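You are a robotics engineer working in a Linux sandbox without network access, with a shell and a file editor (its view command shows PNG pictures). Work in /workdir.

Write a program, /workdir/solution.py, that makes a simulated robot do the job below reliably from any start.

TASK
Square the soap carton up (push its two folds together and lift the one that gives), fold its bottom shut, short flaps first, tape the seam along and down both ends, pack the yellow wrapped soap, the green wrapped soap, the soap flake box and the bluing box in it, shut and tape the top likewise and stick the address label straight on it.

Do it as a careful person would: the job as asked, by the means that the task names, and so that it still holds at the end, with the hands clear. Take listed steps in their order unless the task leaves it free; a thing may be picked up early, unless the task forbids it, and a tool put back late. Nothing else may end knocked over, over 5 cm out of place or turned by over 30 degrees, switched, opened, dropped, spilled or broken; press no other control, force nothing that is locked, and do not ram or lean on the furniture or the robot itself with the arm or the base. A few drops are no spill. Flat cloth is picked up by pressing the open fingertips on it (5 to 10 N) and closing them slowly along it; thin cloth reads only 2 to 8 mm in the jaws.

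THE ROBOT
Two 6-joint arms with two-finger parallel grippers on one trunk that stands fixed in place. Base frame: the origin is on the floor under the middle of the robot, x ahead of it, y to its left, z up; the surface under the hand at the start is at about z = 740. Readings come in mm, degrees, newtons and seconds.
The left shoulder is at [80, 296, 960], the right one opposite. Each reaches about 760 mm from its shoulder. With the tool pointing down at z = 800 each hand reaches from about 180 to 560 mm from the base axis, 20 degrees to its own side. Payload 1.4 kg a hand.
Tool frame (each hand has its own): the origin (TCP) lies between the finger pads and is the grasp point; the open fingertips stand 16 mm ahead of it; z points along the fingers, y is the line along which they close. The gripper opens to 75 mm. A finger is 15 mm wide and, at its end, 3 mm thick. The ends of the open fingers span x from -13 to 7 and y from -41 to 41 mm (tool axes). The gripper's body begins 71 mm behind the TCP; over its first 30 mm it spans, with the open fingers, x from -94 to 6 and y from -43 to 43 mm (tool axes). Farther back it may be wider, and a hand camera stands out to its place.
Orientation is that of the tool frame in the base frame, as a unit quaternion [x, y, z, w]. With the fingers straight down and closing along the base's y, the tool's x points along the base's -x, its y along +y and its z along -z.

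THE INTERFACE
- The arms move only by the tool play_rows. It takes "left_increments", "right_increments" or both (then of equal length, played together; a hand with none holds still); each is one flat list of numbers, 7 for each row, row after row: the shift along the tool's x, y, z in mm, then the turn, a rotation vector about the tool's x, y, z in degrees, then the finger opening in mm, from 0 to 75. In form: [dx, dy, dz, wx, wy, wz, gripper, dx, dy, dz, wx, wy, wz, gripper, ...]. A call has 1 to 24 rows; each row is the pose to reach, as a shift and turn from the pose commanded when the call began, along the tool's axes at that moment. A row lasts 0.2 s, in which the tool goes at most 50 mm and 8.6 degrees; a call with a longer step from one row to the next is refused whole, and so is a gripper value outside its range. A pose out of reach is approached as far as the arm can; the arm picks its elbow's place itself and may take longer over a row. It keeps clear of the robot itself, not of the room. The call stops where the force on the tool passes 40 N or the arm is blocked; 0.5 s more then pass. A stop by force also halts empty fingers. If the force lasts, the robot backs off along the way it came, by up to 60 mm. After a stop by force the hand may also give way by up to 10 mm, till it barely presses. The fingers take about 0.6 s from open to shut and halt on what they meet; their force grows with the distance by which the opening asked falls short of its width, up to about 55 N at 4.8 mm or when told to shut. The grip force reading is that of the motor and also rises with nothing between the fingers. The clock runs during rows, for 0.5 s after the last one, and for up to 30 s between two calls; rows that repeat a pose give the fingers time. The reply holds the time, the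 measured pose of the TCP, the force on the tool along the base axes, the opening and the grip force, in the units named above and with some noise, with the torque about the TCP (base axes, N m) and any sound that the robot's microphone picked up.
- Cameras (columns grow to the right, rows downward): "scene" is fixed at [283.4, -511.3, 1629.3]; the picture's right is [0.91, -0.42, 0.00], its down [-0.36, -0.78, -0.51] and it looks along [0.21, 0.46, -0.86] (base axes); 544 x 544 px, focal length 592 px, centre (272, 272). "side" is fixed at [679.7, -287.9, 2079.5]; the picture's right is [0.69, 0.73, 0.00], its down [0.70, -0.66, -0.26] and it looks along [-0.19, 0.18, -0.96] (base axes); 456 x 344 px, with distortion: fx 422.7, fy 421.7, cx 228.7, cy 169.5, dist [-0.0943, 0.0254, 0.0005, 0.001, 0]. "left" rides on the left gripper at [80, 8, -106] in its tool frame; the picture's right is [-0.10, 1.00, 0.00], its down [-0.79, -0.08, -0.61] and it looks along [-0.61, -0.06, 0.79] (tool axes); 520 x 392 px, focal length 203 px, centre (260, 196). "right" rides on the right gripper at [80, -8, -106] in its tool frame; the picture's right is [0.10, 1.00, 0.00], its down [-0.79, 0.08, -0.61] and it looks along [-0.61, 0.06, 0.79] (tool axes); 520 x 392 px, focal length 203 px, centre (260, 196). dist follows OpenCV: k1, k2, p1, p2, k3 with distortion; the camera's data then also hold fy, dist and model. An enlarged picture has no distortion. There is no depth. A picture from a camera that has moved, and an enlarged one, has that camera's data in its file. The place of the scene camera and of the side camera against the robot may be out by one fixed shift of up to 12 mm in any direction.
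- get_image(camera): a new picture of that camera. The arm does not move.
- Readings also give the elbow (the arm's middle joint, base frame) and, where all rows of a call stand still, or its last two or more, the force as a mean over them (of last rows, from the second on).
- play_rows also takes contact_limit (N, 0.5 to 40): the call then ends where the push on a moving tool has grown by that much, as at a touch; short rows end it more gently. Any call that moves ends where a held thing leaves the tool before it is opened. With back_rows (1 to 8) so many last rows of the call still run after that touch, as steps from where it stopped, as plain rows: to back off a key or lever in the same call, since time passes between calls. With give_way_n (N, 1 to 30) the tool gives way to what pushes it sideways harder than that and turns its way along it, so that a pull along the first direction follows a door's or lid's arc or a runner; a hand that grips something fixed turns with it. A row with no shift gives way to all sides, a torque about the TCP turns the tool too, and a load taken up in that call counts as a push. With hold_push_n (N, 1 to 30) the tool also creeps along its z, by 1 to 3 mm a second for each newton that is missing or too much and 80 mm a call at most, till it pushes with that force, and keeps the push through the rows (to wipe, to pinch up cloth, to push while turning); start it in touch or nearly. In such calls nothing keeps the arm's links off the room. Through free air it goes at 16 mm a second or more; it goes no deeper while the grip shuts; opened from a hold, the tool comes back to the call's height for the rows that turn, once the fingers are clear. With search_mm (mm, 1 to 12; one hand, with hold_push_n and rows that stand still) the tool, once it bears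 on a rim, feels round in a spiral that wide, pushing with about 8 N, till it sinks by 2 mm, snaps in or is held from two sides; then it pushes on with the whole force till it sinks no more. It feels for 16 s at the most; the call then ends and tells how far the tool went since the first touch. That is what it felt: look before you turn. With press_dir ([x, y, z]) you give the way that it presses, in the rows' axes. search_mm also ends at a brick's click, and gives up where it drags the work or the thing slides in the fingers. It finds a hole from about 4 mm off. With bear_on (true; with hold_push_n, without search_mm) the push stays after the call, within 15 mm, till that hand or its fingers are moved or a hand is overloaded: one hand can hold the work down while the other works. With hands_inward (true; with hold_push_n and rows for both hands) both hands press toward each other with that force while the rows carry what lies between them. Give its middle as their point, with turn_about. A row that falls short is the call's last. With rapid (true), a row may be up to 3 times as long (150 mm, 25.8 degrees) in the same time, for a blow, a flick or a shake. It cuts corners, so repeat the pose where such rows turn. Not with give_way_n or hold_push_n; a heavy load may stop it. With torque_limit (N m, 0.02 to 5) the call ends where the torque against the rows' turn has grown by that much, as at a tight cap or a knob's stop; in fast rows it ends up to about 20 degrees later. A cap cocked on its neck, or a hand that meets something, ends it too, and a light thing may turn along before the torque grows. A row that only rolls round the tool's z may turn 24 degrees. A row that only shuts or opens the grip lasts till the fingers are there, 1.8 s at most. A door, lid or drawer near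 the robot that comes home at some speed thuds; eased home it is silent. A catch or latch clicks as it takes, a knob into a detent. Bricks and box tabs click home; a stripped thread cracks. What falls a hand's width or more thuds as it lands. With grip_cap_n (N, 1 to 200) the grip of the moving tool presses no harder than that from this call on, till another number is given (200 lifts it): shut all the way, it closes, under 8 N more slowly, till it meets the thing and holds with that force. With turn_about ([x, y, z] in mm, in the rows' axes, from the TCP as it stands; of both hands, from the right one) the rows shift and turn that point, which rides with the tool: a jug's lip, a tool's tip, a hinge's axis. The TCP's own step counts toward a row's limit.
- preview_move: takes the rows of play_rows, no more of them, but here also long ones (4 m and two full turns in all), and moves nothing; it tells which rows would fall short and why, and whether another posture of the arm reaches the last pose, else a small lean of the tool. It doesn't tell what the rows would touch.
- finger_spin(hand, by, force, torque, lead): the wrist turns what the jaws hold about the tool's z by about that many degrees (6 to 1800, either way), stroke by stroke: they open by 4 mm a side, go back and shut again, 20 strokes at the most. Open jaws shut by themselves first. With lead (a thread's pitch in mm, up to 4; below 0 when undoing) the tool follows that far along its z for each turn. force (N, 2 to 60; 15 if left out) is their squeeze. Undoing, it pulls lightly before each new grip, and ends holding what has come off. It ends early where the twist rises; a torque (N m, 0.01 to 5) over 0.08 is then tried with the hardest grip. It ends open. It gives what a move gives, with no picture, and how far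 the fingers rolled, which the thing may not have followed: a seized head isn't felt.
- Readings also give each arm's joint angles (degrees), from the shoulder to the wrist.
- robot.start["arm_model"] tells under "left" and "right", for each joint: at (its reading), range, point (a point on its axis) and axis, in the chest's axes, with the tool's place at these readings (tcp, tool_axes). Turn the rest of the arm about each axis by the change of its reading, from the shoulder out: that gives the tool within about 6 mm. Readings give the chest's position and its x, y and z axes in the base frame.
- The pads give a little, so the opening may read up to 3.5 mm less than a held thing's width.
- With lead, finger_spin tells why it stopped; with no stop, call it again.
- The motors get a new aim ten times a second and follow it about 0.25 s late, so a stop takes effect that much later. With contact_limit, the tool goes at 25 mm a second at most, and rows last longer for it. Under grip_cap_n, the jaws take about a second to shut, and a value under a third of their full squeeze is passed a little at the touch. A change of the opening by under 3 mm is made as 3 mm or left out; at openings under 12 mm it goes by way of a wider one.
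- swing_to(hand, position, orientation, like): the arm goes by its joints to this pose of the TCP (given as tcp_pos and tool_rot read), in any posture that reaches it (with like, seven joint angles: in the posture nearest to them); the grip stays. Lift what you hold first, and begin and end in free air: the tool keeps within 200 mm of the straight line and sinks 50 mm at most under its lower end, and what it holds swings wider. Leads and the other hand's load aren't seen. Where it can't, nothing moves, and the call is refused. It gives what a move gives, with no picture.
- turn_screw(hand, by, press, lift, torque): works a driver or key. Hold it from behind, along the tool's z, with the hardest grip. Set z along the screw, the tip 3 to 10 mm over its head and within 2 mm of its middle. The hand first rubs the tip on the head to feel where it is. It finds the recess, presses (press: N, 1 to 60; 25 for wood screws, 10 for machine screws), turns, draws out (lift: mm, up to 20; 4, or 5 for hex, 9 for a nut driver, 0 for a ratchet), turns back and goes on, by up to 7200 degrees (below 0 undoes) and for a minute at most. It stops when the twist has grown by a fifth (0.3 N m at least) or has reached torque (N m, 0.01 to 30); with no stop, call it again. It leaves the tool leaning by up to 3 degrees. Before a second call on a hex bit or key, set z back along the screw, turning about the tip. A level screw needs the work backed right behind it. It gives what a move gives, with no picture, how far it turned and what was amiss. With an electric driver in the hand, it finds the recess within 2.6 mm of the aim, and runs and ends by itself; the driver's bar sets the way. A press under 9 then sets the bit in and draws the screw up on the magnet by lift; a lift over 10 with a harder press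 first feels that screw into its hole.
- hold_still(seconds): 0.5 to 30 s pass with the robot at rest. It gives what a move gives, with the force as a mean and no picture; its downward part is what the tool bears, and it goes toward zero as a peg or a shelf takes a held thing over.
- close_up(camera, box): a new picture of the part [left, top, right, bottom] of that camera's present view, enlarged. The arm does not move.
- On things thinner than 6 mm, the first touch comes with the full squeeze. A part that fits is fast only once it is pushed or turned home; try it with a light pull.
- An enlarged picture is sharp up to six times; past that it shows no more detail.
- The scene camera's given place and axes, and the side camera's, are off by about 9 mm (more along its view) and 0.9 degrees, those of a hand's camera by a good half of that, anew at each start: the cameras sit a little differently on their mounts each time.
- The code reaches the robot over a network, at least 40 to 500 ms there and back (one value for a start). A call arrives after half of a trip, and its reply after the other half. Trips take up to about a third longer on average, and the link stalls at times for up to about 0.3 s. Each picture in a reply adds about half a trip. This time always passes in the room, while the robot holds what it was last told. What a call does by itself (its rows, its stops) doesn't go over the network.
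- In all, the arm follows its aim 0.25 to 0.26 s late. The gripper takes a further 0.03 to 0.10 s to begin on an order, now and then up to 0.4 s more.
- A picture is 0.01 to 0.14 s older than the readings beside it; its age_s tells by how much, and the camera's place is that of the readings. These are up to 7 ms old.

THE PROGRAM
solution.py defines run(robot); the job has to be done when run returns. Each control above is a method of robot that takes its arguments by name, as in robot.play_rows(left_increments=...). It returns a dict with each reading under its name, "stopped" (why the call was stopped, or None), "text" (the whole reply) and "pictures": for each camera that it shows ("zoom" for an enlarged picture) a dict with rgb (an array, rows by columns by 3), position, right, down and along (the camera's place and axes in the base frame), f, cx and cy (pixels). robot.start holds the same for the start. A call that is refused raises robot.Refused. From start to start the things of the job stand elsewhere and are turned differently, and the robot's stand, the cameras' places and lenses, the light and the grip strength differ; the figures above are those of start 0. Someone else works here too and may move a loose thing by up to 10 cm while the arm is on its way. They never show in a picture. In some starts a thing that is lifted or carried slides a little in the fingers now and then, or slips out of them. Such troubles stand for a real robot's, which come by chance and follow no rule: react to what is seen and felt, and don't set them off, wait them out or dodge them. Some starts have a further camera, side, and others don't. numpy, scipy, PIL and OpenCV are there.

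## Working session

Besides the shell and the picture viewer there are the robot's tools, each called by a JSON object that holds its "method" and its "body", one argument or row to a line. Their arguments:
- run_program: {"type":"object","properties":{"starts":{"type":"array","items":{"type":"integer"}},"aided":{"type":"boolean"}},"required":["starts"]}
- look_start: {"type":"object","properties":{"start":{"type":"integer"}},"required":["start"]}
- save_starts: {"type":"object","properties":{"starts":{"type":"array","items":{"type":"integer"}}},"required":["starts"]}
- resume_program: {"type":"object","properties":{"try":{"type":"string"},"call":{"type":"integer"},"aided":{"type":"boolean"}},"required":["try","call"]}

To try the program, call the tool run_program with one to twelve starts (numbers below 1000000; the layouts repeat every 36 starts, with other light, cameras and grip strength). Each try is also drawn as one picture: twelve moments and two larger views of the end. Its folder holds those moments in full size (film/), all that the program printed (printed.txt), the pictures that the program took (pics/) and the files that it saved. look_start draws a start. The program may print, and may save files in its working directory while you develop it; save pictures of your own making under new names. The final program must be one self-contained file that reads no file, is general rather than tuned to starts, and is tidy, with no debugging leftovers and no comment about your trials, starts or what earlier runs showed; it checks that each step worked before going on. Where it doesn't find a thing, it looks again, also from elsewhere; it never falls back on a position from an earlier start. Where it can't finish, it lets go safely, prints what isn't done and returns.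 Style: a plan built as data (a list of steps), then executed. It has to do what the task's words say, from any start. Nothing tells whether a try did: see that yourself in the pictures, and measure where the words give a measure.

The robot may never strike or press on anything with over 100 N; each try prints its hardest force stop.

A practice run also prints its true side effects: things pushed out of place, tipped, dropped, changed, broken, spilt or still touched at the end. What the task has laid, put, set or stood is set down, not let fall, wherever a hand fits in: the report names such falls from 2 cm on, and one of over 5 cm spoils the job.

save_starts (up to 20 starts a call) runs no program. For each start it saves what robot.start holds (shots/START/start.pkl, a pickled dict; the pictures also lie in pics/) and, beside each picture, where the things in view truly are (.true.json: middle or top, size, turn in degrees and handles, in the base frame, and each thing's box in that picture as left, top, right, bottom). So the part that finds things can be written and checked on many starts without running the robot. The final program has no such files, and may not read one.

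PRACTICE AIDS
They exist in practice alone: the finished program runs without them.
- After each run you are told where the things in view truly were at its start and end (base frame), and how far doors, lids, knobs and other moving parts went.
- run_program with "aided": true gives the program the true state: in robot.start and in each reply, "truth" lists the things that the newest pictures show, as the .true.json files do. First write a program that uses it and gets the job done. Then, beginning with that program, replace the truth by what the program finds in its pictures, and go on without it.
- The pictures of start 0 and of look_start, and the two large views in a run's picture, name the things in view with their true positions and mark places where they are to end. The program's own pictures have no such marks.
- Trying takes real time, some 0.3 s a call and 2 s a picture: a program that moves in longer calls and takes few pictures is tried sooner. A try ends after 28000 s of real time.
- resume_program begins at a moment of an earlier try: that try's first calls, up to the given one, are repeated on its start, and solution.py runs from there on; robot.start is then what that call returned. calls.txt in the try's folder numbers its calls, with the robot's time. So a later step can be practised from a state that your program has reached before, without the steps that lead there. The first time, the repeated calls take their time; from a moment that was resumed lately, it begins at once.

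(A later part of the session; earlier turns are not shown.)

```bash
cd /workdir && cat src/k_goods.py
```

```text
# ---------------------------------------------------------------- moving and packing the goods

EASY, FEASIBLE, LIFT = 6.0, 13.0, 62.0
SLOTS, FLOOR = dict(zip(GOODS, (34, -34, 34, -34))), 1.5 * BOARD - LONG_HINGE


def good_grasp(size, along, pitch=0.0):
    return Pose((limited(along, size[0] / 2 - 12), 0, 23 - size[2] / 2), ry(pitch) @ rx(180))


def both_ways(good):
    return [Block(good.pose @ Pose(R=rz(a)), good.size) for a in (0, 180)]


def tipped(good, lean):
    """The pose of one of the goods as it is tipped onto a long edge."""
    return (good.pose @ Pose(R=rx(lean))).shifted(good.size[1] / 2 * abs(sin(lean)) * UP)


def grasp_stances(hand, good, grasp, lean=0.0):
    """At one of the goods and just clear of it."""
    core, pose = Block(good.pose, good.size - (0, 20, 0)), tipped(good, lean) @ grasp
    return [Stance({hand: p}, [core], {hand: round(good.size[1] + 22)}) for p in (pose, pose.backed(80), pose.shifted(LIFT * UP))]


def slot_of(job, name):
    """Where it is to lie in the carton: two side by side and two on these, clear of the left flap's swing."""
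    size, box = job.goods[name].size, job.carton.pose
    place = vec(SLOTS[name], -22, FLOOR + size[2] / 2)
    for below in [good for other, good in job.packed.items() if SLOTS[other] == SLOTS[name]]:
        place[2] += below.size[2]
    return Block(box @ Pose(place, rz(90)), size)


def over_flaps(good):
    """How far above its place it clears the open flaps."""
    return TABLE + 2 * LONG_HINGE + FLAP + 20 - (good.pose.p[2] - good.size[2] / 2)


def slot_stances(job, name, grasp, lean):
    slot = slot_of(job, name)
    walls, pose = carton_blocks(job.carton.pose, job.carton.upper, solid=False), tipped(slot, lean) @ grasp
    return [Stance({"right": pose.shifted(share * over_flaps(slot) * UP)}, walls, {"right": round(slot.size[1] + 8)})
            for share in (0, 0.3, 1)]


def awkwardness(hand, good, obstacles):
    """The strain of taking it in one of the plainest ways."""
    return min(worst(grasp_stances(hand, way, good_grasp(good.size, 12, pitch)), obstacles)
               for way in both_ways(good) for pitch in (6, 22))


class PickPlan:
    """How a hand takes one of the goods: which way round, where, and leaning how far there and in the carton."""

    def __init__(self, job, name, hand, to_pack=False, carton=None):
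        plans = []
        for good in both_ways(job.goods[name]):
            def stances(x):
                grasp = good_grasp(good.size, *x[:2])
                for stance in grasp_stances(hand, good, grasp, limited(x[2], 22)):
                    stance.others = (carton or job.carton).blocks()
                    yield stance
                if to_pack:
                    yield from slot_stances(job, name, grasp, x[3])

            usual = (8 + 4 * to_pack, 4 * to_pack, 0, -SLOTS[name] / 5)
            x, left = tune(stances, usual, (6, 14, 4, 5), job.obstacles(name, "carton"))
            plans.append((left + np.abs(x[1:3]) @ (0.06, 0.25), good, x))
        self.strain, self.good, x = min(plans, key=lambda plan: plan[0])
        self.grasp, self.lean, self.packing_lean = good_grasp(self.good.size, *x[:2]), limited(x[2], 22), x[3]
        log('   plan', name[:6], hand, x, round(self.strain, 1))  # DEV


def search_good(job, name):
    return search(job, functools.partial(find_good, name=name, others=job.other_goods(name)), name)


def search_carton(job, name):
    """The block of one of the goods if it lies in the open carton."""
    box, slot = job.carton.pose, slot_of(job, name)
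    job.travel({"right": (slot.pose @ good_grasp(slot.size, 12, 4)).shifted(over_flaps(slot) * UP)}, {"right": 60}, rest=1)
    levels = [box @ Pose((0, -10, FLOOR + height), rz(90)) for height in (0, 38)[:1 + bool(job.packed)]]
    good, match = fit_good(job.rig.look_at(box.p, 320), name, levels, 72, job.other_goods(name), job.carton.blocks())
    log('   in carton', name, match, good and box.inv()(good.pose.p))  # DEV
    return good if match > THING_MATCH else None


def still_there(job, name, hand):
    """Measures anew where one of the goods lies, and tells whether that is about where it was thought to."""
    good = job.goods[name]
    pose = see_close(job, good_model(GOODS[name][0], good.size), good.pose, 110, hand)
    job.goods[name] = Block(pose, good.size) if pose else search_good(job, name)
    return pose and sum(pose.gap(good.pose)) < 18


def pick(job, name, hand, to_pack=False):
    rig = job.rig
    for _ in range(4):
        plan = PickPlan(job, name, hand, to_pack)
        good = job.goods[name] = plan.good
        grasp = plan.grasp
        if plan.strain > FEASIBLE + 5:
            raise Trouble(f"no way to take hold of the {name}")
        job.travel({hand: (tipped(good, plan.lean) @ grasp).backed(80)}, {hand: round(good.size[1] + 22)}, rest=2)
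        if still_there(job, name, hand):
            break
    else:
        raise Trouble(f"the {name} does not stay in place")
    pose = tipped(job.goods[name], plan.lean)
    close_in(rig, hand, (pose @ grasp).backed(40), pose @ grasp)
    rig.set_grip(hand, 0, rest=6, grip_cap_n=25)
    if rig.opening(hand) < 20:
        raise Trouble(f"the fingers missed the {name}")
    length, width, height = good.size
    balls = np.array([(x, 0, 0, max(width, height) / 2 + 2) for x in np.linspace(-1, 1, 4) * (length / 2 - 16)])
    job.take_up(hand, name, Pose(pose.inv()(rig.pose(hand).p) * (1, 0, 1), grasp.R), balls)
    rig.go(hand, rig.aim[hand].shifted(LIFT * UP), step=18)
    if not -6 < rig.opening(hand) - width < 5:
        raise Trouble(f"the {name} sits askew in the fingers")
    return plan


def close_in(rig, hand, start, pose):
    """Brings the fingers exactly to a pose, straight from a start just before it."""
    rig.go(hand, start, step=25, rest=1)
    rig.settle(hand, start)
    lag = rig.aim[hand].p - rig.pose(hand).p
    rig.go(hand, pose.shifted(lag * (1, 1, 0)), step=14, rest=1)
    rig.settle(hand, pose, tries=2)


def put(job, hand, place, height, wide, lean=0.0):
    """Sets down what the hand holds, from this high above its place, and withdraws the same way."""
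    rig, (name, grasp) = job.rig, job.holding[hand]
    pose, near = tipped(place, lean) @ grasp, min(height, 48)

    def lower(goal, slack, step, rest):
        rig.go(hand, goal, step=step, rest=rest)
        if rig.pose(hand).p[2] > goal.p[2] + slack:
            rig.go(hand, pose.shifted(height * UP), step=25)
            job.lost.update(dict.fromkeys(set(job.goods) - {name}))
            raise Trouble(f"something is in the way of the {name}")

    job.travel({hand: pose.shifted(height * UP)}, step=36, rest=1)
    for above in sorted({max(height - 55, near), near}, reverse=True):
        lower(pose.shifted(above * UP), 18, 25, 1)
    rig.settle(hand, pose.shifted(near * UP), tries=2)
    lag = (rig.aim[hand].p - rig.pose(hand).p) * (1, 1, 0)
    if place is not job.goods[name]:
        lower(pose.shifted(lag + 19 * UP), 10, 12, 2)
        st(rig, 'above')  # DEV
    lower(pose.shifted(lag - 2 * UP), 36, 12, 2)
    st(rig, 'put')  # DEV
    rig.set_grip(hand, min(round(rig.opening(hand) + wide), 75), rest=3, grip_cap_n=200)
    job.let_be(hand, place)
    rig.go(hand, rig.aim[hand].shifted(50 * UP), step=15)
    rig.go(hand, pose.shifted(max(height, 75) * UP), step=30, rest=1)


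def coming_obstacles(job, name):
    """All that is in the way of one of the goods now, or will be once the carton stands."""
    return job.obstacles(name) + (at_work(job, SHUT).blocks() if job.carton.lies() else [])


def slide_plan(job, name):
    """A hand, its pose on top of one of the goods and a free, straight shift after which the left hand
    can take that more easily; None if there is no such shift."""
    good, obstacles = job.goods[name], job.obstacles(name)
    later, room = coming_obstacles(job, name), min(clearances(good.dots(), obstacles).min() - 1, 9)
    options, best = [], (awkwardness("left", good, later) - 1.5, None)
    for way in (vec(cos(a), sin(a), 0) for a in range(0, 360, 15)):
        ends = []
        for distance in range(15, 181, 15):
            moved = good.moved(Pose(distance * way))
            if clearances(moved.dots(), obstacles).min() < room or not job.table.holds(moved.corners(), 10).all():
                break
            ends.append((awkwardness("left", moved, later) + distance / 50, distance * way))
        options += sorted(ends, key=lambda end: end[0])[:1]
    for (cost, shift), hand in itertools.product(sorted(options, key=lambda option: option[0])[:8], HANDS):
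        outward, across = heading(good.pose.p - arm_base(hand)), good.pose.R[:, 1]
        spot = good.pose.p + good.size[2] / 2 * UP - (good.size[1] / 2 - 11) * (unit(shift) @ across) * across

        def press(x):
            return touching(rz(outward + x[0]) @ rx(x[1]) @ ry(limited(x[2], 28)) @ DOWN, spot, UP)

        def stances(x):
            return [Stance({hand: press(x).shifted(share * shift + gap * UP)}, [good.moved(Pose(share * shift))])
                    for share, gap in ((0, 0), (0, 35), (0.5, 0), (1, 0), (1, 35))]

        if cost < best[0]:
            x, left = tune(stances, (0, 0, -15), (40, 14, 14), obstacles, [(75, -55, -15), (-75, 55, -15)])
            if left < FEASIBLE and cost + left / 2 < best[0]:
                best = cost + left / 2, (hand, press(x), shift)
                log('   slide', name[:6], hand, shift, x, round(cost, 1), round(left, 1))  # DEV
    return best[1]


def slide(rig, hand, press, shift):
    """Presses with the very tip, which grips, and draws it along until it is there or slips off; gives how far it came."""
    rig.go(hand, press.shifted(14 * UP), step=15, rest=1)
    rig.settle(hand, press.shifted(14 * UP), within=3, tries=2)
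    rig.go(hand, press, pushing(hand, press, -4.5 * UP), step=8, rest=1)
    st(rig, 'on top')  # DEV
    for share in np.linspace(0, 1, 2 + int(np.linalg.norm(shift) / 24))[1:]:
        rig.go(hand, pushing(hand, press.shifted(share * shift), 2 * unit(shift) - 4.5 * UP), step=10, rest=2 * int(share))
        if rig.pose(hand)(TIP)[2] < press(TIP)[2] - 14:
            break
    st(rig, 'slid')  # DEV
    at = press.shifted((rig.pose(hand)(TIP) - press(TIP)) * (1, 1, 0))
    rig.go(hand, at, at.shifted(45 * UP), step=12, rest=2)
    return at.p - press.p


def loosen(job, name):
    """Slides one of the goods under a fingertip until it is easy to take; gives the strain that is left."""
    for attempt in range(6):
        strained = PickPlan(job, name, "left").strain
        plan = strained > EASY and attempt < 5 and slide_plan(job, name)
        if not plan:
            return strained
        (hand, press, shift), before = plan, job.goods[name]
        job.travel({hand: press.shifted(35 * UP)}, {hand: 0}, rest=3)
        if still_there(job, name, hand):
            shift = slide(job.rig, hand, press.shifted(job.goods[name].pose.p - before.pose.p), shift)
            job.goods[name] = job.goods[name].moved(Pose(shift))
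            still_there(job, name, hand)


def hand_over_spot(job):
    return vec(max(job.table.near + 62, 310), job.work.p[1] + 255, TABLE)


def free_spot(job, name, grasp, for_right):
    """The free place on the table nearest to the hand-over spot where the left hand can set the good down:
    one from which the right hand can pack it, or else one outside the working zone. None if there is none."""
    size, obstacles = job.goods[name].size, coming_obstacles(job, name)
    for margin, bearable, step in ((28, EASY, 15.0), (16, EASY, 15.0), (10, FEASIBLE, 15.0), (6, FEASIBLE, 7.0)):
        grid = job.table.grid(TABLE + size[2] / 2, 25, step).reshape(-1, 3)
        far = np.linalg.norm(grid - hand_over_spot(job), axis=1)
        grid = grid[np.argsort(far)[:(far < (140 if for_right else 430)).sum()]]
        zone = [] if for_right else job.zone if margin > 20 else job.zone[:-1]
        blocks, best = obstacles + [Block(b.pose, b.size + 24 - 2 * margin) for b in zone], (bearable, None)
        for place in grid[clearances(np.column_stack([grid, np.full(len(grid), size[1] / 2)]), blocks) > margin][:400]:
            for good in (Block(Pose(place, rz(yaw)), size) for yaw in range(0, 360, 20 if step > 10 else 10)):
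                if job.rig.room("left", good.pose @ grasp) < 3:
                    continue
                if clearances(good.dots(), blocks).min() < margin or not job.table.holds(good.corners(), min(margin - 6, 8)).all():
                    continue
                strained = worst(grasp_stances("left", good, grasp), obstacles)
                if for_right and strained < best[0]:
                    strained = max(strained, awkwardness("right", good, obstacles))
                best = min(best, (strained, good), key=lambda option: option[0])
            if best[0] < 2:
                break
        if best[1]:
            log('   spot', name[:6], margin, best[1].pose.p, round(best[0], 1))  # DEV
            return best[1]


def shift_good(job, name, for_right):
    loosen(job, name)
    if not free_spot(job, name, PickPlan(job, name, "left").grasp, for_right):
        raise Trouble(f"no free place for the {name}")
    pick(job, name, "left")
    put(job, "left", free_spot(job, name, job.holding["left"][1], for_right) or job.goods[name], LIFT, 22)


def hand_over(job, name):
    """The left hand brings it within the right hand's reach, and first clears a place for that if need be."""
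    others = sorted(set(job.goods) - {name}, key=lambda other: -math.dist(job.goods[other].pose.p, hand_over_spot(job)))
    loosen(job, name)
    while others and not free_spot(job, name, PickPlan(job, name, "left").grasp, True):
        shift_good(job, others.pop(), False)
    shift_good(job, name, True)


def in_carton(job, name):
    return (np.abs(job.carton.pose.inv()(job.goods[name].pose.p)[:2]) < (HALF_WIDTH, HALF_LENGTH)).all()


def lies_packed(job, name):
    """Whether it lies in the carton already: about in its place, or where the hand cannot mend that."""
    good, slot = job.goods[name].pose, slot_of(job, name).pose
    in_place = math.dist(good.p, slot.p) < 16 and abs(good.R[:, 0] @ slot.R[:, 0]) > cos(12)
    return in_carton(job, name) and (in_place or PickPlan(job, name, "right", True).strain > FEASIBLE + 5)


def pack(job, name):
    """The right hand lays it in the carton."""
    def over_slot():
        slot = slot_of(job, name)
        return {"right": (tipped(slot, lean) @ job.holding["right"][1]).shifted(over_flaps(slot) * UP)}, slot

    if not lies_packed(job, name):
        if not in_carton(job, name) and PickPlan(job, name, "right", True).strain > EASY:
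            hand_over(job, name)
        see_carton(job)
        lean = pick(job, name, "right", True).packing_lean
        slot = approach(job, over_slot, {})
        put(job, "right", slot, over_flaps(slot), 9, lean)
        if not see_close(job, good_model(GOODS[name][0], slot.size), slot.pose, 110, "right"):
            job.lost[name] = "right"
            raise Trouble(f"the {name} is not to be seen in its place")
    job.packed[name] = job.goods.pop(name)
```

```bash
cd /workdir && cat src/i_things.py src/j_job.py
```

```text
# ---------------------------------------------------------------- the things of the job

GOODS = {"yellow wrapped soap": ("yellow", vec(95, 44, 38)), "green wrapped soap": ("green", vec(95, 44, 38)),
         "soap flake box": ("pink", vec(100, 52, 38)), "bluing box": ("blue", vec(70, 46, 32))}
LABEL, LABEL_LEVEL, FEEDER = vec(114, 76, 0), TABLE + 75, Block(Pose((25.5, 0, -37.5)), (118, 120, 75))
GUN_LEVEL = TABLE + 29


def good_model(colour, size):
    model, (x, y, z) = Model([Block(Pose(), size)], 9), size / 2
    model.add_spots(colour, 1.5, (5 - x, x - 5), (-0.6 * y, 0, 0.6 * y), [z])
    model.add_spots(colour, 1.5, (-x, x), (-0.5 * y, 0.5 * y), (-0.3 * z, 0.4 * z))
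    model.add_spots(colour, 1.5, (5 - x, x - 5), (-y, y), (-0.3 * z, 0.4 * z))
    model.add_spots(colour, -1.5, (-x - 8, x + 8), (-0.6 * y, 0.6 * y), [-z])
    model.add_spots(colour, -1.5, (5 - x, x - 5), (-y - 8, y + 8), [-z])
    model.add_spots(colour, -1.0, [0], (-0.6 * y, 0, 0.6 * y), [z])
    return model


def label_model():
    """Its x runs from the end that juts out toward the feeder."""
    sheet = Block(Pose((0, 0, 0.2)), LABEL)
    model = Model([Block(Pose((30, 0, -37.5)), (106, 117, 75)), sheet], 12)
    model.add_spots("white", 1.0, np.linspace(-50, 50, 8), (-33, 33), [0.2])
    model.add_spots("dark", 1.0, np.linspace(-15, 75, 7), (-49, 49), [0.2])
    model.add_spots("dark", 1.0, [71], np.linspace(-35, 35, 5), [0.2])
    return model


def gun_model():
    """Its origin is the middle of the roll."""
    handle = Block(Pose(vec(-232, HANDLE_Y, 2.5) - ROLL), (129, 20, 27))
    model = Model([handle] + [Block(Pose(R=rz(a)), (92, 53, 48)) for a in (0, 60, 120)], 10, [handle])
    for centre, radius in ((25 * UP, 54), (25 * UP, 37.5), (25 * UP - ROLL, ROLLER)):
        model.add_circle(centre, radius)
    model.add_spots("red", 1.5, np.linspace(-183, -70, 9), [HANDLE_Y - ROLL[1]], [16])
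    model.add_spots("red", 1.0, np.linspace(-183, -70, 5), HANDLE_Y - ROLL[1] + vec(-10, 10), [2])
    model.add_spots("red", 1.0, (-20, 0, 20), (-20, 0, 20), [26])
    model.add_spots("dark", 1.5, -ROLL[0] + vec(-4, 4), -ROLL[1] + vec(-4, 4), [25])
    for a in range(0, 360, 30):
        model.add_spots("orange", 1.0, [46 * cos(a)], [46 * sin(a)], [25])
    return model


def wall_frames(wall):
    """For each wall, its middle with x pointing out of it; wall is the angle between near and left wall."""
    across, normal = vec(85 * sin(wall) + BOARD / 2, -85 * cos(wall), 0), vec(cos(wall), sin(wall), 0)
    side = vec(0, 120, 0) + BOARD / 2 * normal
    return {"far": Pose(across), "near": Pose(-across, rz(180)),
            "left": Pose(side, rz(wall)), "right": Pose(-side, rz(wall + 180))}


def flap_block(wall, flap, angle, end=1):
    hinge, width = (LONG_HINGE, 233) if FLAPS[flap][0] else (SHORT_HINGE, 163)
    frame = wall_frames(wall)[flap] @ Pose((0, 0, end * hinge), ry(-end * angle))
    return Block(frame @ Pose((0, 0, end * FLAP / 2)), (BOARD, width, FLAP))


OPEN, SHUT = dict.fromkeys(FLAPS, 0.0), dict.fromkeys(FLAPS, 90.0)


class Carton:
    """The carton's frame, the angle between its walls and the angles of its upper and lower flaps."""

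    def __init__(self, pose, wall=90.0, upper=OPEN, lower=OPEN):
        self.pose, self.wall, self.upper, self.lower = pose, wall, dict(upper), dict(lower)

    def panels(self):
        walls = [Block(frame, (BOARD, 240, 2 * LONG_HINGE) if FLAPS[f][0] else (BOARD, 170, 2 * SHORT_HINGE))
                 for f, frame in wall_frames(self.wall).items()]
        return walls + [flap_block(self.wall, f, angles[f], end)
                        for end, angles in ((1, self.upper), (-1, self.lower)) for f in FLAPS]

    def blocks(self):
        return [panel.moved(self.pose) for panel in self.panels()]

    def model(self):
        """The creases of flaps that stand in line with their walls are faint, and count less; a shut seam may be taped."""
        model = Model(self.panels(), 24)
        if self.upper == SHUT:
            model.marks[(np.abs(model.marks[:, 0]) < 3) & (model.marks[:, 2] > SHORT_HINGE), 7] = 0.15
            for x in (-24, 24):
                model.add_line(vec(x, -120, LONG_HINGE + BOARD / 2), vec(x, 120, LONG_HINGE + BOARD / 2))
        for flap, frame in wall_frames(self.wall).items():
            out, _, up = frame.inv()(model.marks[:, :3]).T
            for end, angles in ((1, self.upper), (-1, self.lower)):
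                on_hinge = np.hypot(out, end * up - (LONG_HINGE if FLAPS[flap][0] else SHORT_HINGE)) < 3
                model.marks[on_hinge & (abs(angles[flap]) < 20), 7] = 0.3
        return model

    def flap_model(self, flap, angle):
        """The carton with one upper flap set to an angle, and only that flap outlined."""
        panels = Carton(self.pose, self.wall, {**self.upper, flap: angle}, self.lower).panels()
        return Model(panels, 12, [flap_block(self.wall, flap, angle)])

    def sheared(self, wall):
        """The open carton about the same middle, with another angle between its walls."""
        rise = 85 * (sin(wall) - sin(self.wall)) * self.lies()
        return Carton(self.pose.shifted(rise * UP), wall)

    def squared(self):
        """The frame that the standing carton will have once its short flaps have made it square."""
        return self.pose @ Pose(R=rz((self.wall - 90) / 2))

    def lies(self):
        return self.pose.R[2, 2] < 0.5

    def front(self):
        """While it lies on its front wall: the middle of that wall on the table, x toward the top flaps."""
        return self.pose @ lying(Pose(), self.wall).inv()


def lying(front, wall):
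    """The carton's frame as it lies on its front wall, whose middle is given on the table."""
    return front @ Pose((0, -85 * cos(wall), BOARD + 85 * sin(wall)), ry(-90))


def standing(x, y, yaw, upright):
    """The carton's frame as it stands on its shut bottom, or else upside down on its open top flaps."""
    return Pose((x, y, TABLE + LONG_HINGE + (BOARD / 2 if upright else FLAP)), rz(yaw))


class Table:
    """The table top: its near and left edges, and what stands along its back, from views of it."""

    def __init__(self, views):
        grid = level_grid(np.arange(120, 900, 5.0), np.arange(-760, 620, 5.0), TABLE)
        xs, ys = grid[:, 0, 0], grid[0, :, 1]
        wood = mosaic(views, "wood", grid)
        across = np.median(wood[:, (ys > -560) & (ys < 200)], axis=1)
        self.near = xs[np.cumsum(across - 0.4)[xs < 450].argmin()] + 2.5
        along = np.percentile(wood[(xs > self.near + 10) & (xs < self.near + 330)], 70, axis=0)
        self.left = ys[np.cumsum(along - 0.4).argmax()] + 2.5

    def holds(self, points, margin=0.0):
        x, y = points[..., 0], points[..., 1]
        return (x > self.near + margin) & (x < self.near + 600) & (y < self.left - margin) & (y > self.left - 1200)

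    def grid(self, z, start=-10, step=5.0):
        return level_grid(self.near + np.arange(start, 580, step), self.left + np.arange(-1200, 0, step), z)

    def clutter(self, views, known):
        """Tall blocks for whatever stands at the back of the table and is none of the known blocks."""
        grid = self.grid(TABLE, 400, 8.0)
        taken = mosaic(views, "wood", grid, [Block(b.pose, b.size + 20) for b in known], True) > 0.6
        spots = grid[cv2.erode(taken.astype(np.uint8), np.ones((3, 3))) > 0]
        spots = spots[clearances(np.column_stack([spots, 0 * spots[:, 0]]), known) > 35]
        blocks = []
        for y in np.arange(self.left - 40, self.left - 1200, -80):
            front = np.min(spots[np.abs(spots[:, 1] - y) < 50, 0] - 8, initial=self.near + 560)
            blocks.append(Block(Pose((front + 150, y, TABLE + 170)), (300, 80, 340)))
        return blocks


def peaks(image, grid, size, count):
    """The places of the highest peaks of a mosaic, smoothed over about this size."""
    cells = size / np.linalg.norm(grid[0, 1] - grid[0, 0])
    image, found = cv2.GaussianBlur(image, (0, 0), cells / 3), []
    for _ in range(count):
        column, row = cv2.minMaxLoc(image)[3]
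        if not found or image[row, column] > 0.15 * found[0][0]:
            found.append((image[row, column], grid[row, column]))
        cv2.circle(image, (column, row), int(1.2 * cells), 0, -1)
    return [place for _, place in found]


def best_fit(views, model, guesses, size, reach, swing, screens=()):
    """The best pose near any of the guesses, and how well it matches."""
    fits = []
    for guess in guesses:
        sight = Sight(views, guess.p, size / 2 + reach + 15, screens)
        pose = sight.fit(model, guess, reach, swing)
        fits.append((pose, sight.match(model, pose)))
        if fits[-1][1] > 0.62:
            break
    return max(fits, key=lambda fit: fit[1])


def fit_good(views, name, places, reach, others, screens=()):
    """The block of one of the goods, lying flat or else on its side near one of these places (on what bears it),
    but not where one of the others is; and how well it matches."""
    colour, (length, width, height) = GOODS[name]
    fits = [(None, 0.0)]
    for size, place in itertools.product((vec(length, width, height), vec(length, height, width)), places):
        pose, match = best_fit(views, good_model(colour, size), [place.shifted(size[2] / 2 * UP)], 110, reach, 90, screens)
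        if all(math.dist(pose.p, other.pose.p) > 22 for other in others):
            fits.append((Block(pose, size), match))
        if fits[-1][1] > 0.62:
            break
    return max(fits, key=lambda fit: fit[1])


def find_good(views, table, name, others=()):
    grid = table.grid(TABLE + GOODS[name][1][2])
    places = peaks(mosaic(views, GOODS[name][0], grid) * (grid[..., 1] > -620), grid, 90, 4)
    return fit_good(views, name, [Pose((*p[:2], TABLE)) for p in places], 48, others)


def find_label(views, table):
    grid = table.grid(LABEL_LEVEL)
    likely = mosaic(views, "white", grid) * cv2.GaussianBlur(mosaic(views, "dark", grid), (0, 0), 8)
    return best_fit(views, label_model(), [Pose(p) for p in peaks(likely, grid, 90, 4)], 200, 40, 60)


def find_gun(views, table):
    grid = table.grid(GUN_LEVEL + 25)
    likely = mosaic(views, "red", grid) * cv2.GaussianBlur(mosaic(views, "orange", grid), (0, 0), 7)
    pose, match = best_fit(views, gun_model(), [Pose(p - 25 * UP) for p in peaks(likely, grid, 70, 4)], 380, 40, 90)
    return pose @ Pose(-ROLL), match


def find_flat(views, table):
    middle = lying(Pose((table.near + 210, table.left - 540, TABLE)), 2)
    return best_fit(views, Carton(middle, 2).model(), [middle], 500, 150, 36)

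# ---------------------------------------------------------------- what is known, and looking again

SURVEY = {"left": [(12, 5, 104, 66, 90, 10), (12, 8, 100, 62, 112, -55), (40, -2, 108, 62, 116, -80),
                   (20, 22, 80, 48, 80, -75), (8, 8, 116, 42, 56, 40), (20, 18, 86, 76, 72, 85)],
          "right": [(6, 5, 104, 66, 90, 5), (-12, 8, 100, 62, 112, -62), (14, -2, 108, 62, 118, -100),
                    (20, 22, 80, 48, 80, -75), (8, 8, 116, 42, 56, 40), (20, 18, 86, 76, 72, 85)]}
REST = {"left": forward("left", (-5, 2, 98, 72, 90, 0)), "right": forward("right", (-18, 2, 98, 72, 90, 0))}
GUN_BLOCKS = [span(Pose(), (-297, -160), (18, 42), (-29, 18)), span(Pose(), (-165, -52), (-5, 112), (-29, 29)),
              span(Pose(), (-60, 12), (-12, 35), (-29, 27))]
LOOKOUT = {"left": (345, 65, 1085, 100), "right": (255, -355, 952, 0)}
THING_MATCH, CARTON_MATCH, CLEAR_MATCH = 0.4, 0.16, 0.215


class Job:
    """The robot, and all that is known of the table and the things on it."""

    def __init__(self, robot):
        self.rig = Rig(robot)
        self.table = self.carton = self.gun = self.gun_home = self.feeder = None
        self.goods, self.packed, self.clutter, self.mishaps = {}, {}, [], []
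        self.square_at = self.route = self.work = self.zone = self.keeping = None
        self.holding, self.pressing, self.lost = {}, False, {}

    def things(self):
        """Blocks for each of the loose things on the table."""
        things = {name: [block] for name, block in self.goods.items()}
        if self.gun:
            things["gun"] = [block.moved(self.gun) for block in GUN_BLOCKS]
        if self.feeder:
            things["feeder"] = [FEEDER.moved(self.feeder), Block(self.feeder, LABEL)]
        if self.carton:
            things["carton"] = self.carton.blocks()
        carried = [name for name, _ in self.holding.values()]
        return {name: blocks for name, blocks in things.items() if name not in carried}

    def other_goods(self, name):
        return [good for other, good in {**self.goods, **self.packed}.items() if other != name and other not in self.lost]

    def take_up(self, hand, name, grasp, balls):
        self.holding[hand], self.rig.held[hand] = (name, grasp), placed(grasp.inv(), balls)

    def let_be(self, hand, place):
        name, self.rig.held[hand] = self.holding.pop(hand)[0], NOTHING
        if name in GOODS:
            self.goods[name] = place
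        if name == "gun":
            self.gun = place

    def obstacles(self, *without):
        return self.clutter + [b for name, blocks in self.things().items() if name not in without for b in blocks]

    def travel(self, goals, grips=None, **options):
        """Takes hands to their goals; an idle hand that would be in the way goes to rest."""
        for hand, goal in list(goals.items()):
            idle = OTHER[hand] not in goals and not (self.keeping or self.pressing)
            wanted = np.vstack([hand_balls(hand, p, 75, inverse(hand, p)) for p in (goal, goal.backed(-80))])
            if idle and balls_apart(wanted, self.rig.balls(OTHER[hand])).min() < 60:
                goals = {**goals, OTHER[hand]: REST[OTHER[hand]]}
        travel(self.rig, goals, self.obstacles(), grips, **options)


def look_round(job, postures=range(6)):
    """Views of the whole table from several postures of both arms."""
    views = []
    for k in postures:
        job.travel({h: forward(h, SURVEY[h][k]) for h in HANDS}, {h: 75 for h in HANDS if h not in job.holding}, rest=2)
        views += [job.rig.look(camera) for camera in (CAMERAS if k == 1 else HANDS)]
    return views


def look_from_here(job):
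    return [job.rig.look(camera) for camera in CAMERAS]


def look_from_elsewhere(job):
    return look_round(job, (1, 3, 5))


def sure(found, least, what):
    pose, match = found
    if match < least:
        raise Trouble(f"the {what} is not to be seen")
    return pose


def survey(job):
    """Calibrates arms and cameras by views of the table, and finds all things in them."""
    rig = job.rig
    views = look_round(job)
    calibration = calibrate(views, rig.nominal_mounts)
    log('calibrated', calibration['good'], calibration['miss'])  # DEV
    if min(calibration["good"][h] for h in HANDS) < 150:
        raise Trouble("the cameras show too little of the table")
    rig.adopt(calibration)
    Stance.offsets = rig.offsets
    dump('survey.pkl', dict(views=[plain(v) for v in views], start=list(DEV.truth.values())))  # DEV
    middle = level_grid(np.arange(330, 640, 10.0), np.arange(-450, 250, 10.0), TABLE)
    for camera in CAMERAS:
        tints = [chroma(v.sample(v.rgb, middle))[v.sees(middle)] for v in views if v.camera == camera]
        rig.casts[camera] = np.median(np.vstack(tints), axis=0) - WOOD
    for view in views:
        view.cast = rig.casts[view.camera]
    table = job.table = Table(views)
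    for name in sorted(GOODS):
        job.goods[name] = sure(find_good(views, table, name, job.other_goods(name)), THING_MATCH, name)
    job.feeder = sure(find_label(views, table), THING_MATCH, "label")
    job.gun = job.gun_home = sure(find_gun(views, table), THING_MATCH - 0.1, "tape gun")
    job.carton = Carton(sure(find_flat(views, table), CARTON_MATCH, "carton"), 2.0)
    job.clutter = table.clutter(views, [b for blocks in job.things().values() for b in blocks])
    dev_survey(job, views)  # DEV


def stand_back(job, hands=HANDS):
    """Takes hands to where they look down on the carton and leave the scene camera's view of it free."""
    def pose(x):
        return Pose(x[:3], tool_axes(vec(*job.carton.pose.p[:2], TABLE + 50) - x[:3], (-1, 0, -1)) @ rz(x[3]))

    job.travel({h: pose(tune(lambda x: [Stance({h: pose(x)}, openings={h: 75})], LOOKOUT[h], (25, 25, 20, 20), job.obstacles())[0])
                for h in hands}, rest=2)


def see_carton(job, *flaps, reach=16, swing=5, wide_look=None):
    """Measures where the carton is and how the named upper flaps stand; gives how far it was off (mm).
    job.mishaps lists the other ways in which it may have come to lie."""
    before, screens = job.carton, job.obstacles("carton")[len(job.clutter):]

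    def fitted(guess, far, turned):
        sight = Sight(views, guess.pose.p, 250 + far, screens)
        seen = Carton(sight.fit(guess.model(), guess.pose, far, turned), guess.wall, guess.upper, guess.lower)
        loose_walls = seen.upper == seen.lower == OPEN and (job.mishaps or seen.wall > 10)
        if loose_walls:
            seen = fit_walls(sight, seen)
        for flap in flaps:
            seen.upper[flap] = flap_angle(sight, seen, flap)
        if flaps or loose_walls:
            seen.pose = sight.fit(seen.model(), seen.pose, 6, 1)
        return seen, sight.match(seen.model(), seen.pose) * (1.5 if seen.upper == seen.lower == SHUT else 1)

    for last_look in (bool(job.keeping or job.holding or job.pressing), True):
        views = job.rig.look_at(before.pose.p, 460 + 2 * reach)
        seen, match = fitted(before, reach, swing)
        if match < CLEAR_MATCH + 0.04 * bool(job.mishaps):
            log('   weak %.2f' % match)  # DEV
            searches = [(before, 112, 36)] + [(guess, 72, 20) for guess in job.mishaps]
            if wide_look and match < CARTON_MATCH:
                views = wide_look(job)
                searches += [(guess, 200, 60) for guess in (before, *job.mishaps)]
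            other, fit = max((fitted(*search) for search in searches), key=lambda option: option[1])
            if fit > max(match + 0.03, CLEAR_MATCH - 0.02) or fit > max(match + 0.06, CARTON_MATCH):
                seen, match = other, fit
        dev_carton(job, views, seen, match, flaps)  # DEV
        off = np.dot(before.pose.gap(seen.pose), (1, 2.5))
        if job.mishaps:
            least = CARTON_MATCH if last_look else CLEAR_MATCH
        else:
            least = CARTON_MATCH - last_look * (0.07 if off < 8 else 0.04)
        if match > least:
            job.carton, job.mishaps = seen, []
            return off
        if last_look:
            raise Trouble("the carton is not to be seen as it should stand")
        stand_back(job)


def fit_walls(sight, carton):
    """The open carton with the angle between its walls measured."""
    for step, count, reach, swing in ((3.0, 6, 24, 2.3), (1.5, 2, 4.5, 0.6)):
        options = [carton.sheared(wall) for wall in np.clip(carton.wall + step * np.arange(-count, count + 1), 2, 135)]
        models = [option.model() for option in options]
        for option, model in zip(options, models):
            option.pose = sight.best_near(model, option.pose, reach, swing, step)[0]
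        carton = options[np.argmax([sight.match(m, o.pose, max(1.2, 0.7 * step)) for o, m in zip(options, models)])]
    return carton


def flap_angle(sight, carton, flap):
    def score(angle, blur):
        return sight.scores(carton.flap_model(flap, angle), carton.pose, np.zeros((1, 3)), blur)[0]

    angles = np.arange(-15, 58 if flap in LONG_FLAPS else 121, 3.0)
    if flap in LONG_FLAPS and carton.upper[flap] == 90:
        shut = score(90, 2.1)
        angles = [a for a in angles if score(a, 2.1) > (max(20, 8 + 1.6 * shut) if 31 < a < 49 else 25 + 3 * max(shut, 0))]
        if not angles:
            return 90.0
    rough = max(angles, key=lambda a: score(a, 2.1) * (1.5 if abs(a - carton.upper[flap]) < 13 else 1))
    return max(rough + np.arange(-2, 3.0), key=lambda a: score(a, 1.2))


def approach(job, plan, grips, *flaps):
    """Takes hands to the start that plan() gives with its moves, again if the carton has moved meanwhile."""
    for _ in range(3):
        start, moves = plan()
        job.travel(start, grips, rest=1)
        if see_carton(job, *flaps) < 11:
            if any(job.rig.aim[h].gap(start[h])[0] > 10 for h in start):
                job.travel(start, grips, rest=1)
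            return moves
    raise Trouble("the carton does not stay in place")


def see_close(job, model, guess, size, hand, least=THING_MATCH):
    """The pose of a thing that is about at guess, from a close look; None if it is not there."""
    views = job.rig.look_at(guess.p, size + 120, ("scene", hand))
    pose, match = best_fit(views, model, [guess], size, 16, 16, job.carton.blocks())
    dev_thing(job, views, model, guess, pose, match)  # DEV
    return pose if match > least else None


def search(job, find, what):
    """Looks for a thing all over the table: from where the hands are, then from elsewhere."""
    found, match = find(look_from_here(job), job.table)
    log('   searched', what, match)  # DEV
    if match > THING_MATCH + 0.1:
        return found
    return sure(find(look_from_elsewhere(job), job.table), THING_MATCH - 0.1, what)
```

```bash
cd /workdir && cat src/n_flaps.py src/y_run.py src/f_carton.py
```

```text
# ---------------------------------------------------------------- folding the flaps

KEPT_AT = 27


def creasing_plan(job, hand):
    """An open hand's pose, by flap angle, as one finger folds its short flap in and the other stays outside."""
    side = -SIDE[hand]

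    def pose(x, angle, gap=0.0):
        toward, left, spin = blend(x[:9], angle, (0, 70, 131))
        box, radius = job.carton.squared(), np.interp(angle, (0, 90), (66, 58))
        return on_flap(box, hand, angle, radius, x[9], leaning(box, toward, side * left, spin), gap, 75, -side)

    def stances(x):
        box = job.carton.squared()
        return [Stance({hand: pose(x, angle, gap)}, carton_blocks(box, {"far": 0, "near": 0, hand: angle}, solid=False), {hand: 75})
                for angle, gap in ((0, 20), (0, 0), (35, 0), (70, 0), (100, 0), (131, 0))]

    x = tune(stances, (0, 25, 0, 0, 15, 0, 0, 0, 0, -35), (15, 15, 20, 12, 12, 12, 8, 3, 3, 10), job.obstacles("carton"))[0]
    log('  crease', hand, x, round(DEV.strain, 1))  # DEV
    return functools.partial(pose, x)


def keeping_plan(job):
    """The closed right hand's pose, by flap angle and distance from the hinge, on its short flap."""
    def pose(x, angle, gap=0.0, radius=60):
        box = job.carton.pose
        return on_flap(box, "right", angle, radius, x[6], leaning(box, *blend(x[:6], angle, (0, 95))), gap)

    def stances(x):
        return [Stance({"right": pose(x, *place)}, carton_blocks(job.carton.pose, {"far": far, "near": near, "right": place[0]}))
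                for *place, far, near in ((0, 20, 0, 0), (0, 0, 0, 0), (95, 0, KEPT_AT, 43, 30), (95, 0, KEPT_AT, 72, 0))]

    x = tune(stances, (-10, -12, -90, 0, -22, -90, -14), (12, 4, 10, 10, 4, 10, 8), job.obstacles("carton"))[0]
    log('  keep', x, round(DEV.strain, 1))  # DEV
    return functools.partial(pose, x)


def keep_down(job, pose):
    """The right fingertip folds its short flap flat, and slides back along it to make way for the long flaps.
    Tells whether it has come to rest on the flap."""
    rig, box = job.rig, job.carton.pose

    def push(angle, radius):
        firmly = np.interp(angle, (50, 95), (2, 1))
        return pushing("right", pose(angle, 0, radius), firmly * flap_push(box, "right", angle, radius))

    rig.go("right", *[push(angle, 60) for angle in np.linspace(0, 48, 6)], step=15)
    rig.go("right", *[push(angle, 60) for angle in np.linspace(58, 98, 5)], step=15, rest=10)
    rig.go("right", *[push(95, radius) for radius in (45, 36, KEPT_AT)], step=8, rest=1)
    for _ in range(3):
        _, along, height = box.inv()(rig.pose("right")(TIP) - pose(95, 0, KEPT_AT)(TIP) + box.p)
        log('   kept at', round(along, 1), round(height, 1))  # DEV
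        if along < 4:
            break
        rig.go("right", rig.aim["right"].shifted(-0.8 * along * box.R[:, 1]), step=6, rest=1)
    dev_note(job, 'kept')  # DEV
    job.keeping = [pose(95, 0, KEPT_AT), pose(0, 25)]
    return -14 < height < 8


def fold_short_flaps(job):
    """Each flap is pinched against its wall, so that it stays down; over the goods, the right one is held down instead."""
    rig, creasing = job.rig, ["left"] if job.packed else list(HANDS)

    def plan():
        poses = {h: creasing_plan(job, h) if h in creasing else keeping_plan(job) for h in HANDS}
        return {h: poses[h](0, 20) for h in HANDS}, poses

    poses = approach(job, plan, {h: 75 * (h in creasing) for h in HANDS})
    box = job.carton.squared()

    def push(hand, angle):
        return pushing(hand, poses[hand](angle), flap_push(box, hand, angle, 60), vec(0, SIDE[hand] * 39, 14))

    rig.follow({h: [poses[h](0)] for h in HANDS}, step=20)
    first = [h for h in creasing if job.carton.upper[h] > 45] or creasing
    for hands in filter(None, (first, [h for h in creasing if h not in first])):
        rig.follow({h: [push(h, angle) for angle in np.linspace(0, 131, 14)] for h in hands}, step=20, rest=1)
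        dev_note(job, '131')  # DEV
        rig.work_fingers({h: poses[h](131) for h in hands}, 0, rest=6)
    doubtful = [h for h in creasing if not 5.5 < rig.opening(h) < 10.5]
    if not job.packed:
        rig.wait(3)
    elif not keep_down(job, poses["right"]):
        doubtful.append("right")
    dev_note(job, 'pinched')  # DEV
    rig.work_fingers({h: poses[h](131) for h in creasing}, 75, rest=2)
    rig.follow({h: [poses[h](angle) for angle in (115, 100, 85, 70)] + [poses[h](70).backed(70)] for h in creasing}, step=25)
    job.carton = Carton(box, 90, {**job.carton.upper, "right": 95.0, **dict.fromkeys(creasing, 104.0)}, job.carton.lower)
    stand_back(job, creasing)
    see_carton(job, *doubtful, reach=24, swing=8)
    if min(job.carton.upper[h] for h in HANDS) < 80:
        raise Trouble("a short flap has sprung back")


def flap_grip(box, flap, angle, x, off=0.0):
    """The left hand on the left end of a long flap, or this far off over its corner."""
    tilt, radius, along = x[0], 62 + limited(x[1], 10) + off * sin(38), 96 + limited(x[2], 13) + off * cos(38)
    frame, side = flap_frame(box, flap, angle), box.R[:, 1]
    return Pose(frame((0, 0, radius)) + along * side, tool_axes(-side * cos(tilt) - frame.R[:, 2] * sin(tilt), -frame.R[:, 2]))


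def winding(box, flap, angle, x, twist=3.0):
    """The pose to command so that the gripped flap comes to this angle."""
    pose = pushing("left", flap_grip(box, flap, angle, x), -3.5 * UP)
    return Pose(pose.p, turn(-twist * flap_frame(box, flap, 0).R[:, 1]) @ pose.R)


def fold_long_flap(job, flap):
    """The left hand rolls it most of the way down and lets it spring back to about half."""
    rig = job.rig

    def plan():
        box, start = job.carton.pose, job.carton.upper[flap]
        others = carton_blocks(box, {f: angle for f, angle in job.carton.upper.items() if f != flap})

        def stances(x):
            for angle, off, opening in ((start, 55, 30), (start, 0, 30), (35, 0, 4), (54, 0, 4), (64, 0, 4), (x[3], 0, 4), (45, 65, 25)):
                yield Stance({"left": flap_grip(box, flap, angle, x, off)}, others, {"left": opening})
            yield Stance({"left": winding(box, flap, x[3], x)})

        x = tune(stances, (20, 0, 0, 74), (15, 3, 2, 1.6), job.obstacles("carton"))[0]
        log('  grip', flap, x, round(DEV.strain, 1))  # DEV
        return {"left": flap_grip(box, flap, start, x, 55)}, x

    if job.packed and not job.keeping and max(job.carton.upper[f] for f in LONG_FLAPS) < 25:
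        fold_short_flaps(job)
    x = approach(job, plan, {"left": 32}, flap)
    box, start = job.carton.pose, job.carton.upper[flap]
    close_in(rig, "left", flap_grip(box, flap, start, x, 55), flap_grip(box, flap, start, x))
    rig.set_grip("left", 0)
    if not 1 < rig.opening("left") < 6:
        raise Trouble(f"the fingers missed the {flap} flap")

    wound = functools.partial(winding, box, flap, x=x)
    rig.go("left", wound(start, twist=0), *[wound(angle) for angle in np.linspace(start + 7, max(start + 7, 32), 5)], step=15, rest=1)
    dev_note(job, '35')  # DEV
    if job.keeping and flap == "near":
        rig.go("right", *job.keeping, step=15)
        job.keeping = None
        dev_note(job, 'unkept')  # DEV
    rig.go("left", *[wound(angle) for angle in np.linspace(40, x[3], 5)], step=15, rest=2, may_stop=True)
    rig.wait(9 if job.packed else 3)
    dev_note(job, '72')  # DEV
    rig.go("left", flap_grip(box, flap, 60, x), flap_grip(box, flap, 45, x), step=15, spin=8)
    rig.set_grip("left", 25, rest=2)
    rig.go("left", flap_grip(box, flap, 45, x, 70), step=20)
    job.carton.upper[flap] = 42.0
    dev_note(job, 'released')  # DEV
    see_carton(job, flap)
    if job.carton.upper[flap] < 30:
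        raise Trouble(f"the {flap} flap has sprung back")


def straddle(box, x, height, aside=0.0):
    """The open left hand across the seam, a fingertip over each long flap."""
    axes = leaning(box, 0, x[1], -90)
    return Pose(box((aside, x[0], LONG_HINGE + BOARD / 2 + height)) - axes @ vec(-5, 0, 15), axes)


def press_flaps_shut(job):
    """Presses both long flaps flat with the left hand and keeps them so; gives that hand's pose."""
    rig, ajar = job.rig, [flap for flap in LONG_FLAPS if job.carton.upper[flap] < 80]

    def plan():
        box = job.carton.pose

        def stances(x):
            return [Stance({"left": straddle(box, x, 85)}, openings={"left": 75}),
                    Stance({"left": straddle(box, x, 0)}, carton_blocks(box, SHUT), {"left": 55})]

        x = tune(stances, (80, 38), (5, 10), job.obstacles("carton"))[0]
        return {"left": straddle(box, x, 90)}, functools.partial(straddle, box, x)

    across = approach(job, plan, {"left": 75}, *ajar)
    if not in_place(job, 55, 13):
        raise Trouble("the carton has been moved")
    far, near = (FLAP * sin(min(job.carton.upper[flap], 55)) for flap in LONG_FLAPS)
    aside = (near - far) / 2 - np.clip((near - far) / 2, -2.5, 2.5)
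    rig.go("left", across(86, aside), step=15, rest=1)
    rig.settle("left", across(86, aside), tries=1)
    lag = (rig.aim["left"].p - rig.pose("left").p) * (1, 1, 0)
    rig.go("left", across(55, aside).shifted(lag), pushing("left", across(30, aside), -4 * UP), step=15, rest=1)
    rig.go("left", pushing("left", across(0), -12 * UP), grip=55, step=10, rest=3)
    dev_note(job, 'pressed')  # DEV
    if rig.pose("left").p[2] > across(12).p[2]:
        raise Trouble("the long flaps do not go down")
    unpressed, job.pressing = job.carton, True
    job.carton = Carton(unpressed.pose, 90, SHUT, unpressed.lower)
    see_carton(job, *LONG_FLAPS)
    escaped = {flap: job.carton.upper[flap] for flap in LONG_FLAPS if job.carton.upper[flap] < 80}
    if escaped:
        job.carton.upper = {**unpressed.upper, **dict.fromkeys(ajar, 50.0), **escaped}
        raise Trouble("a long flap has escaped the fingers")
    return across(0)


def end_pressing(job):
    """Without the left hand on them, the long flaps may spring back to half open."""
    if job.pressing:
        job.mishaps = [Carton(job.carton.pose, 90, {**job.carton.upper, **dict.fromkeys(LONG_FLAPS, 52.0)}, job.carton.lower)]
    job.pressing = False

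# ---------------------------------------------------------------- the plan

def closing(end):
    return [(f"fold the {end}'s far long flap", fold_long_flap, "far"),
            (f"fold the {end}'s near long flap", fold_long_flap, "near"),
            (f"tape the {end}", tape)]


PLAN = [("find the things", survey),
        ("make room", make_room),
        ("draw the flat carton near", draw_near),
        ("bring the goods within reach", gather_goods),
        ("square the carton up", square_up),
        ("turn it bottom up", turn_bottom_up),
        ("fold the bottom's short flaps", fold_short_flaps),
        ("set the carton in its place", bring_to_work),
        *closing("bottom"),
        ("turn it upright", turn_upright),
        *[(f"pack the {name}", pack, name) for name in GOODS],
        ("set the packed carton in its place", bring_to_work, 40, 8),
        ("fold the top's short flaps", fold_short_flaps),
        *closing("top"),
        ("put the tape gun back", return_gun),
        ("stick the label on", stick_label),
        ("check the label", check_label)]
TRIES = 6


def set_down(job, hand):
    """Puts away the gun or the good that a hand still holds; if that has slipped out, finds it again."""
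    rig, name = job.rig, job.holding[hand][0]
    if name != "label" and rig.opening(hand) < 12:
        job.let_be(hand, job.gun if name == "gun" else job.goods.get(name))
        job.lost[name] = hand
    elif name == "gun":
        lay_gun(job, job.gun)
    elif name in GOODS:
        put(job, hand, job.goods[name], LIFT, 22)


def let_go(job):
    """After trouble: both hands let go of the carton, put away what they hold and draw back."""
    rig, way_out, job.keeping = job.rig, job.keeping, None
    end_pressing(job)
    for hand in HANDS:
        rig.go(hand, rig.pose(hand), may_stop=True)
        if hand not in job.holding and rig.opening(hand) > rig.grip[hand] + 1:
            rig.set_grip(hand, min(rig.opening(hand) + 22, 75), grip_cap_n=200)
    for hand in HANDS:
        near = job.carton and clearances(rig.balls(hand), job.obstacles()).min() < 15
        if hand == "right" and way_out:
            rig.go(hand, *way_out, step=15, may_stop=True)
        elif near and hand not in job.holding:
            rig.go(hand, rig.pose(hand).backed(60), step=20, may_stop=True)
    for hand in list(job.holding):
        set_down(job, hand)


def look_again(job):
    """After trouble: finds the carton as it now stands, and whatever has slipped from the fingers."""
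    stand_back(job)
    try:
        see_carton(job, reach=32, swing=8, wide_look=look_from_here)
    except Trouble:
        see_carton(job, reach=32, swing=8, wide_look=look_from_elsewhere)
    while job.lost:
        name, hand = job.lost.popitem()
        if name in GOODS:
            job.goods[name] = hand == "right" and search_carton(job, name) or search_good(job, name)
        elif name == "gun":
            job.gun = search(job, find_gun, "tape gun")


def attempt(what, step, *arguments):
    try:
        step(*arguments)
    except (Trouble, arguments[0].rig.robot.Refused) as trouble:
        print(f"{what}: {trouble}")
        dev_trouble(arguments[0], what, trouble)  # DEV
        return False
    return True


def run(robot):
    job = Job(robot)
    job, first = dev_start(job)  # DEV
    for number, (what, step, *arguments) in enumerate(PLAN):
        if not dev_step(job, number, first, what): continue  # DEV
        for _ in range(TRIES):
            if not job.mishaps and attempt(what, step, job, *arguments):
                break
            if attempt("let go", let_go, job) and job.carton:
                attempt("look again", look_again, job)
        else:
            print("Not done:", "; ".join(later[0] for later in PLAN[number:]))
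            return
        dev_done(job, number, what)  # DEV
    print("The carton is packed, taped and labelled.")

# ---------------------------------------------------------------- the carton

BOARD, FLAP = 3.5, 86.0
HALF_LENGTH, HALF_WIDTH, SHORT_HINGE, LONG_HINGE = 121.75, 86.75, 47.0, 50.5
FLAPS = {"left": (0, 1), "right": (0, -1), "far": (1, 0), "near": (-1, 0)}
LONG_FLAPS = ("far", "near")


def flap_frame(box, flap, angle):
    """Frame on the hinge of an upper flap: x out of its outer face, z up the flap. box is the frame
    of the standing carton: in the middle of its walls, y along the seam to the left, z up."""
    x, y = FLAPS[flap]
    return box @ Pose((x * HALF_WIDTH, y * HALF_LENGTH, LONG_HINGE if x else SHORT_HINGE),
                      rz(heading((x, y))) @ ry(-angle))


def carton_blocks(box, angles, solid=True):
    """The standing carton as blocks: its walls down to the table, and the upper flaps at these angles."""
    depth = box.p[2] - TABLE
    blocks = [Block(flap_frame(box, f, a) @ Pose((0, 0, FLAP / 2)), (BOARD, 233 if FLAPS[f][0] else 163, FLAP))
              for f, a in angles.items()]
    if solid:
        return blocks + [Block(box @ Pose((0, 0, (SHORT_HINGE - depth) / 2)), (177, 247, SHORT_HINGE + depth))]
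    return blocks + [Block(flap_frame(box, f, 0) @ Pose((0, 0, -(depth + 50) / 2)),
                           (BOARD, 247 if FLAPS[f][0] else 177, depth + 50)) for f in FLAPS]


def fingertip(axes, normal, opening=0.0, side=0):
    """The point of a fingertip, in the tool frame, that meets a face with this outward normal."""
    return vec(0.5, side * (opening / 2 + 1), 13.5) - vec(6.5, 1.5, 2.5) * np.tanh(3 * axes.T @ normal)


def touching(axes, point, normal, gap=0.0, opening=0.0, side=0):
    return Pose(point + gap * normal - axes @ fingertip(axes, normal, opening, side), axes)


def on_flap(box, flap, angle, radius, along, axes, gap=0.0, opening=0.0, side=0):
    """The hand with a fingertip on the outer face of a flap; along counts toward the box's x or y."""
    frame = flap_frame(box, flap, angle)
    point = frame((BOARD / 2, 0, radius)) + along * box.R[:, 1 if FLAPS[flap][0] else 0]
    return touching(axes, point, frame.R[:, 0], gap, opening, side)


def flap_push(box, flap, angle, radius):
    """The force that a flap takes, this far from its hinge, on its way to being shut."""
    moment = (290 if FLAPS[flap][0] else 205) * min(1.0, 0.1 + angle / 60)
    return -moment / radius * flap_frame(box, flap, angle).R[:, 0]


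def blend(x, at, knots):
    """Numbers between rows of x, which hold at the knots."""
    return np.array([np.interp(at, knots, column) for column in np.reshape(x, (len(knots), -1)).T])
```

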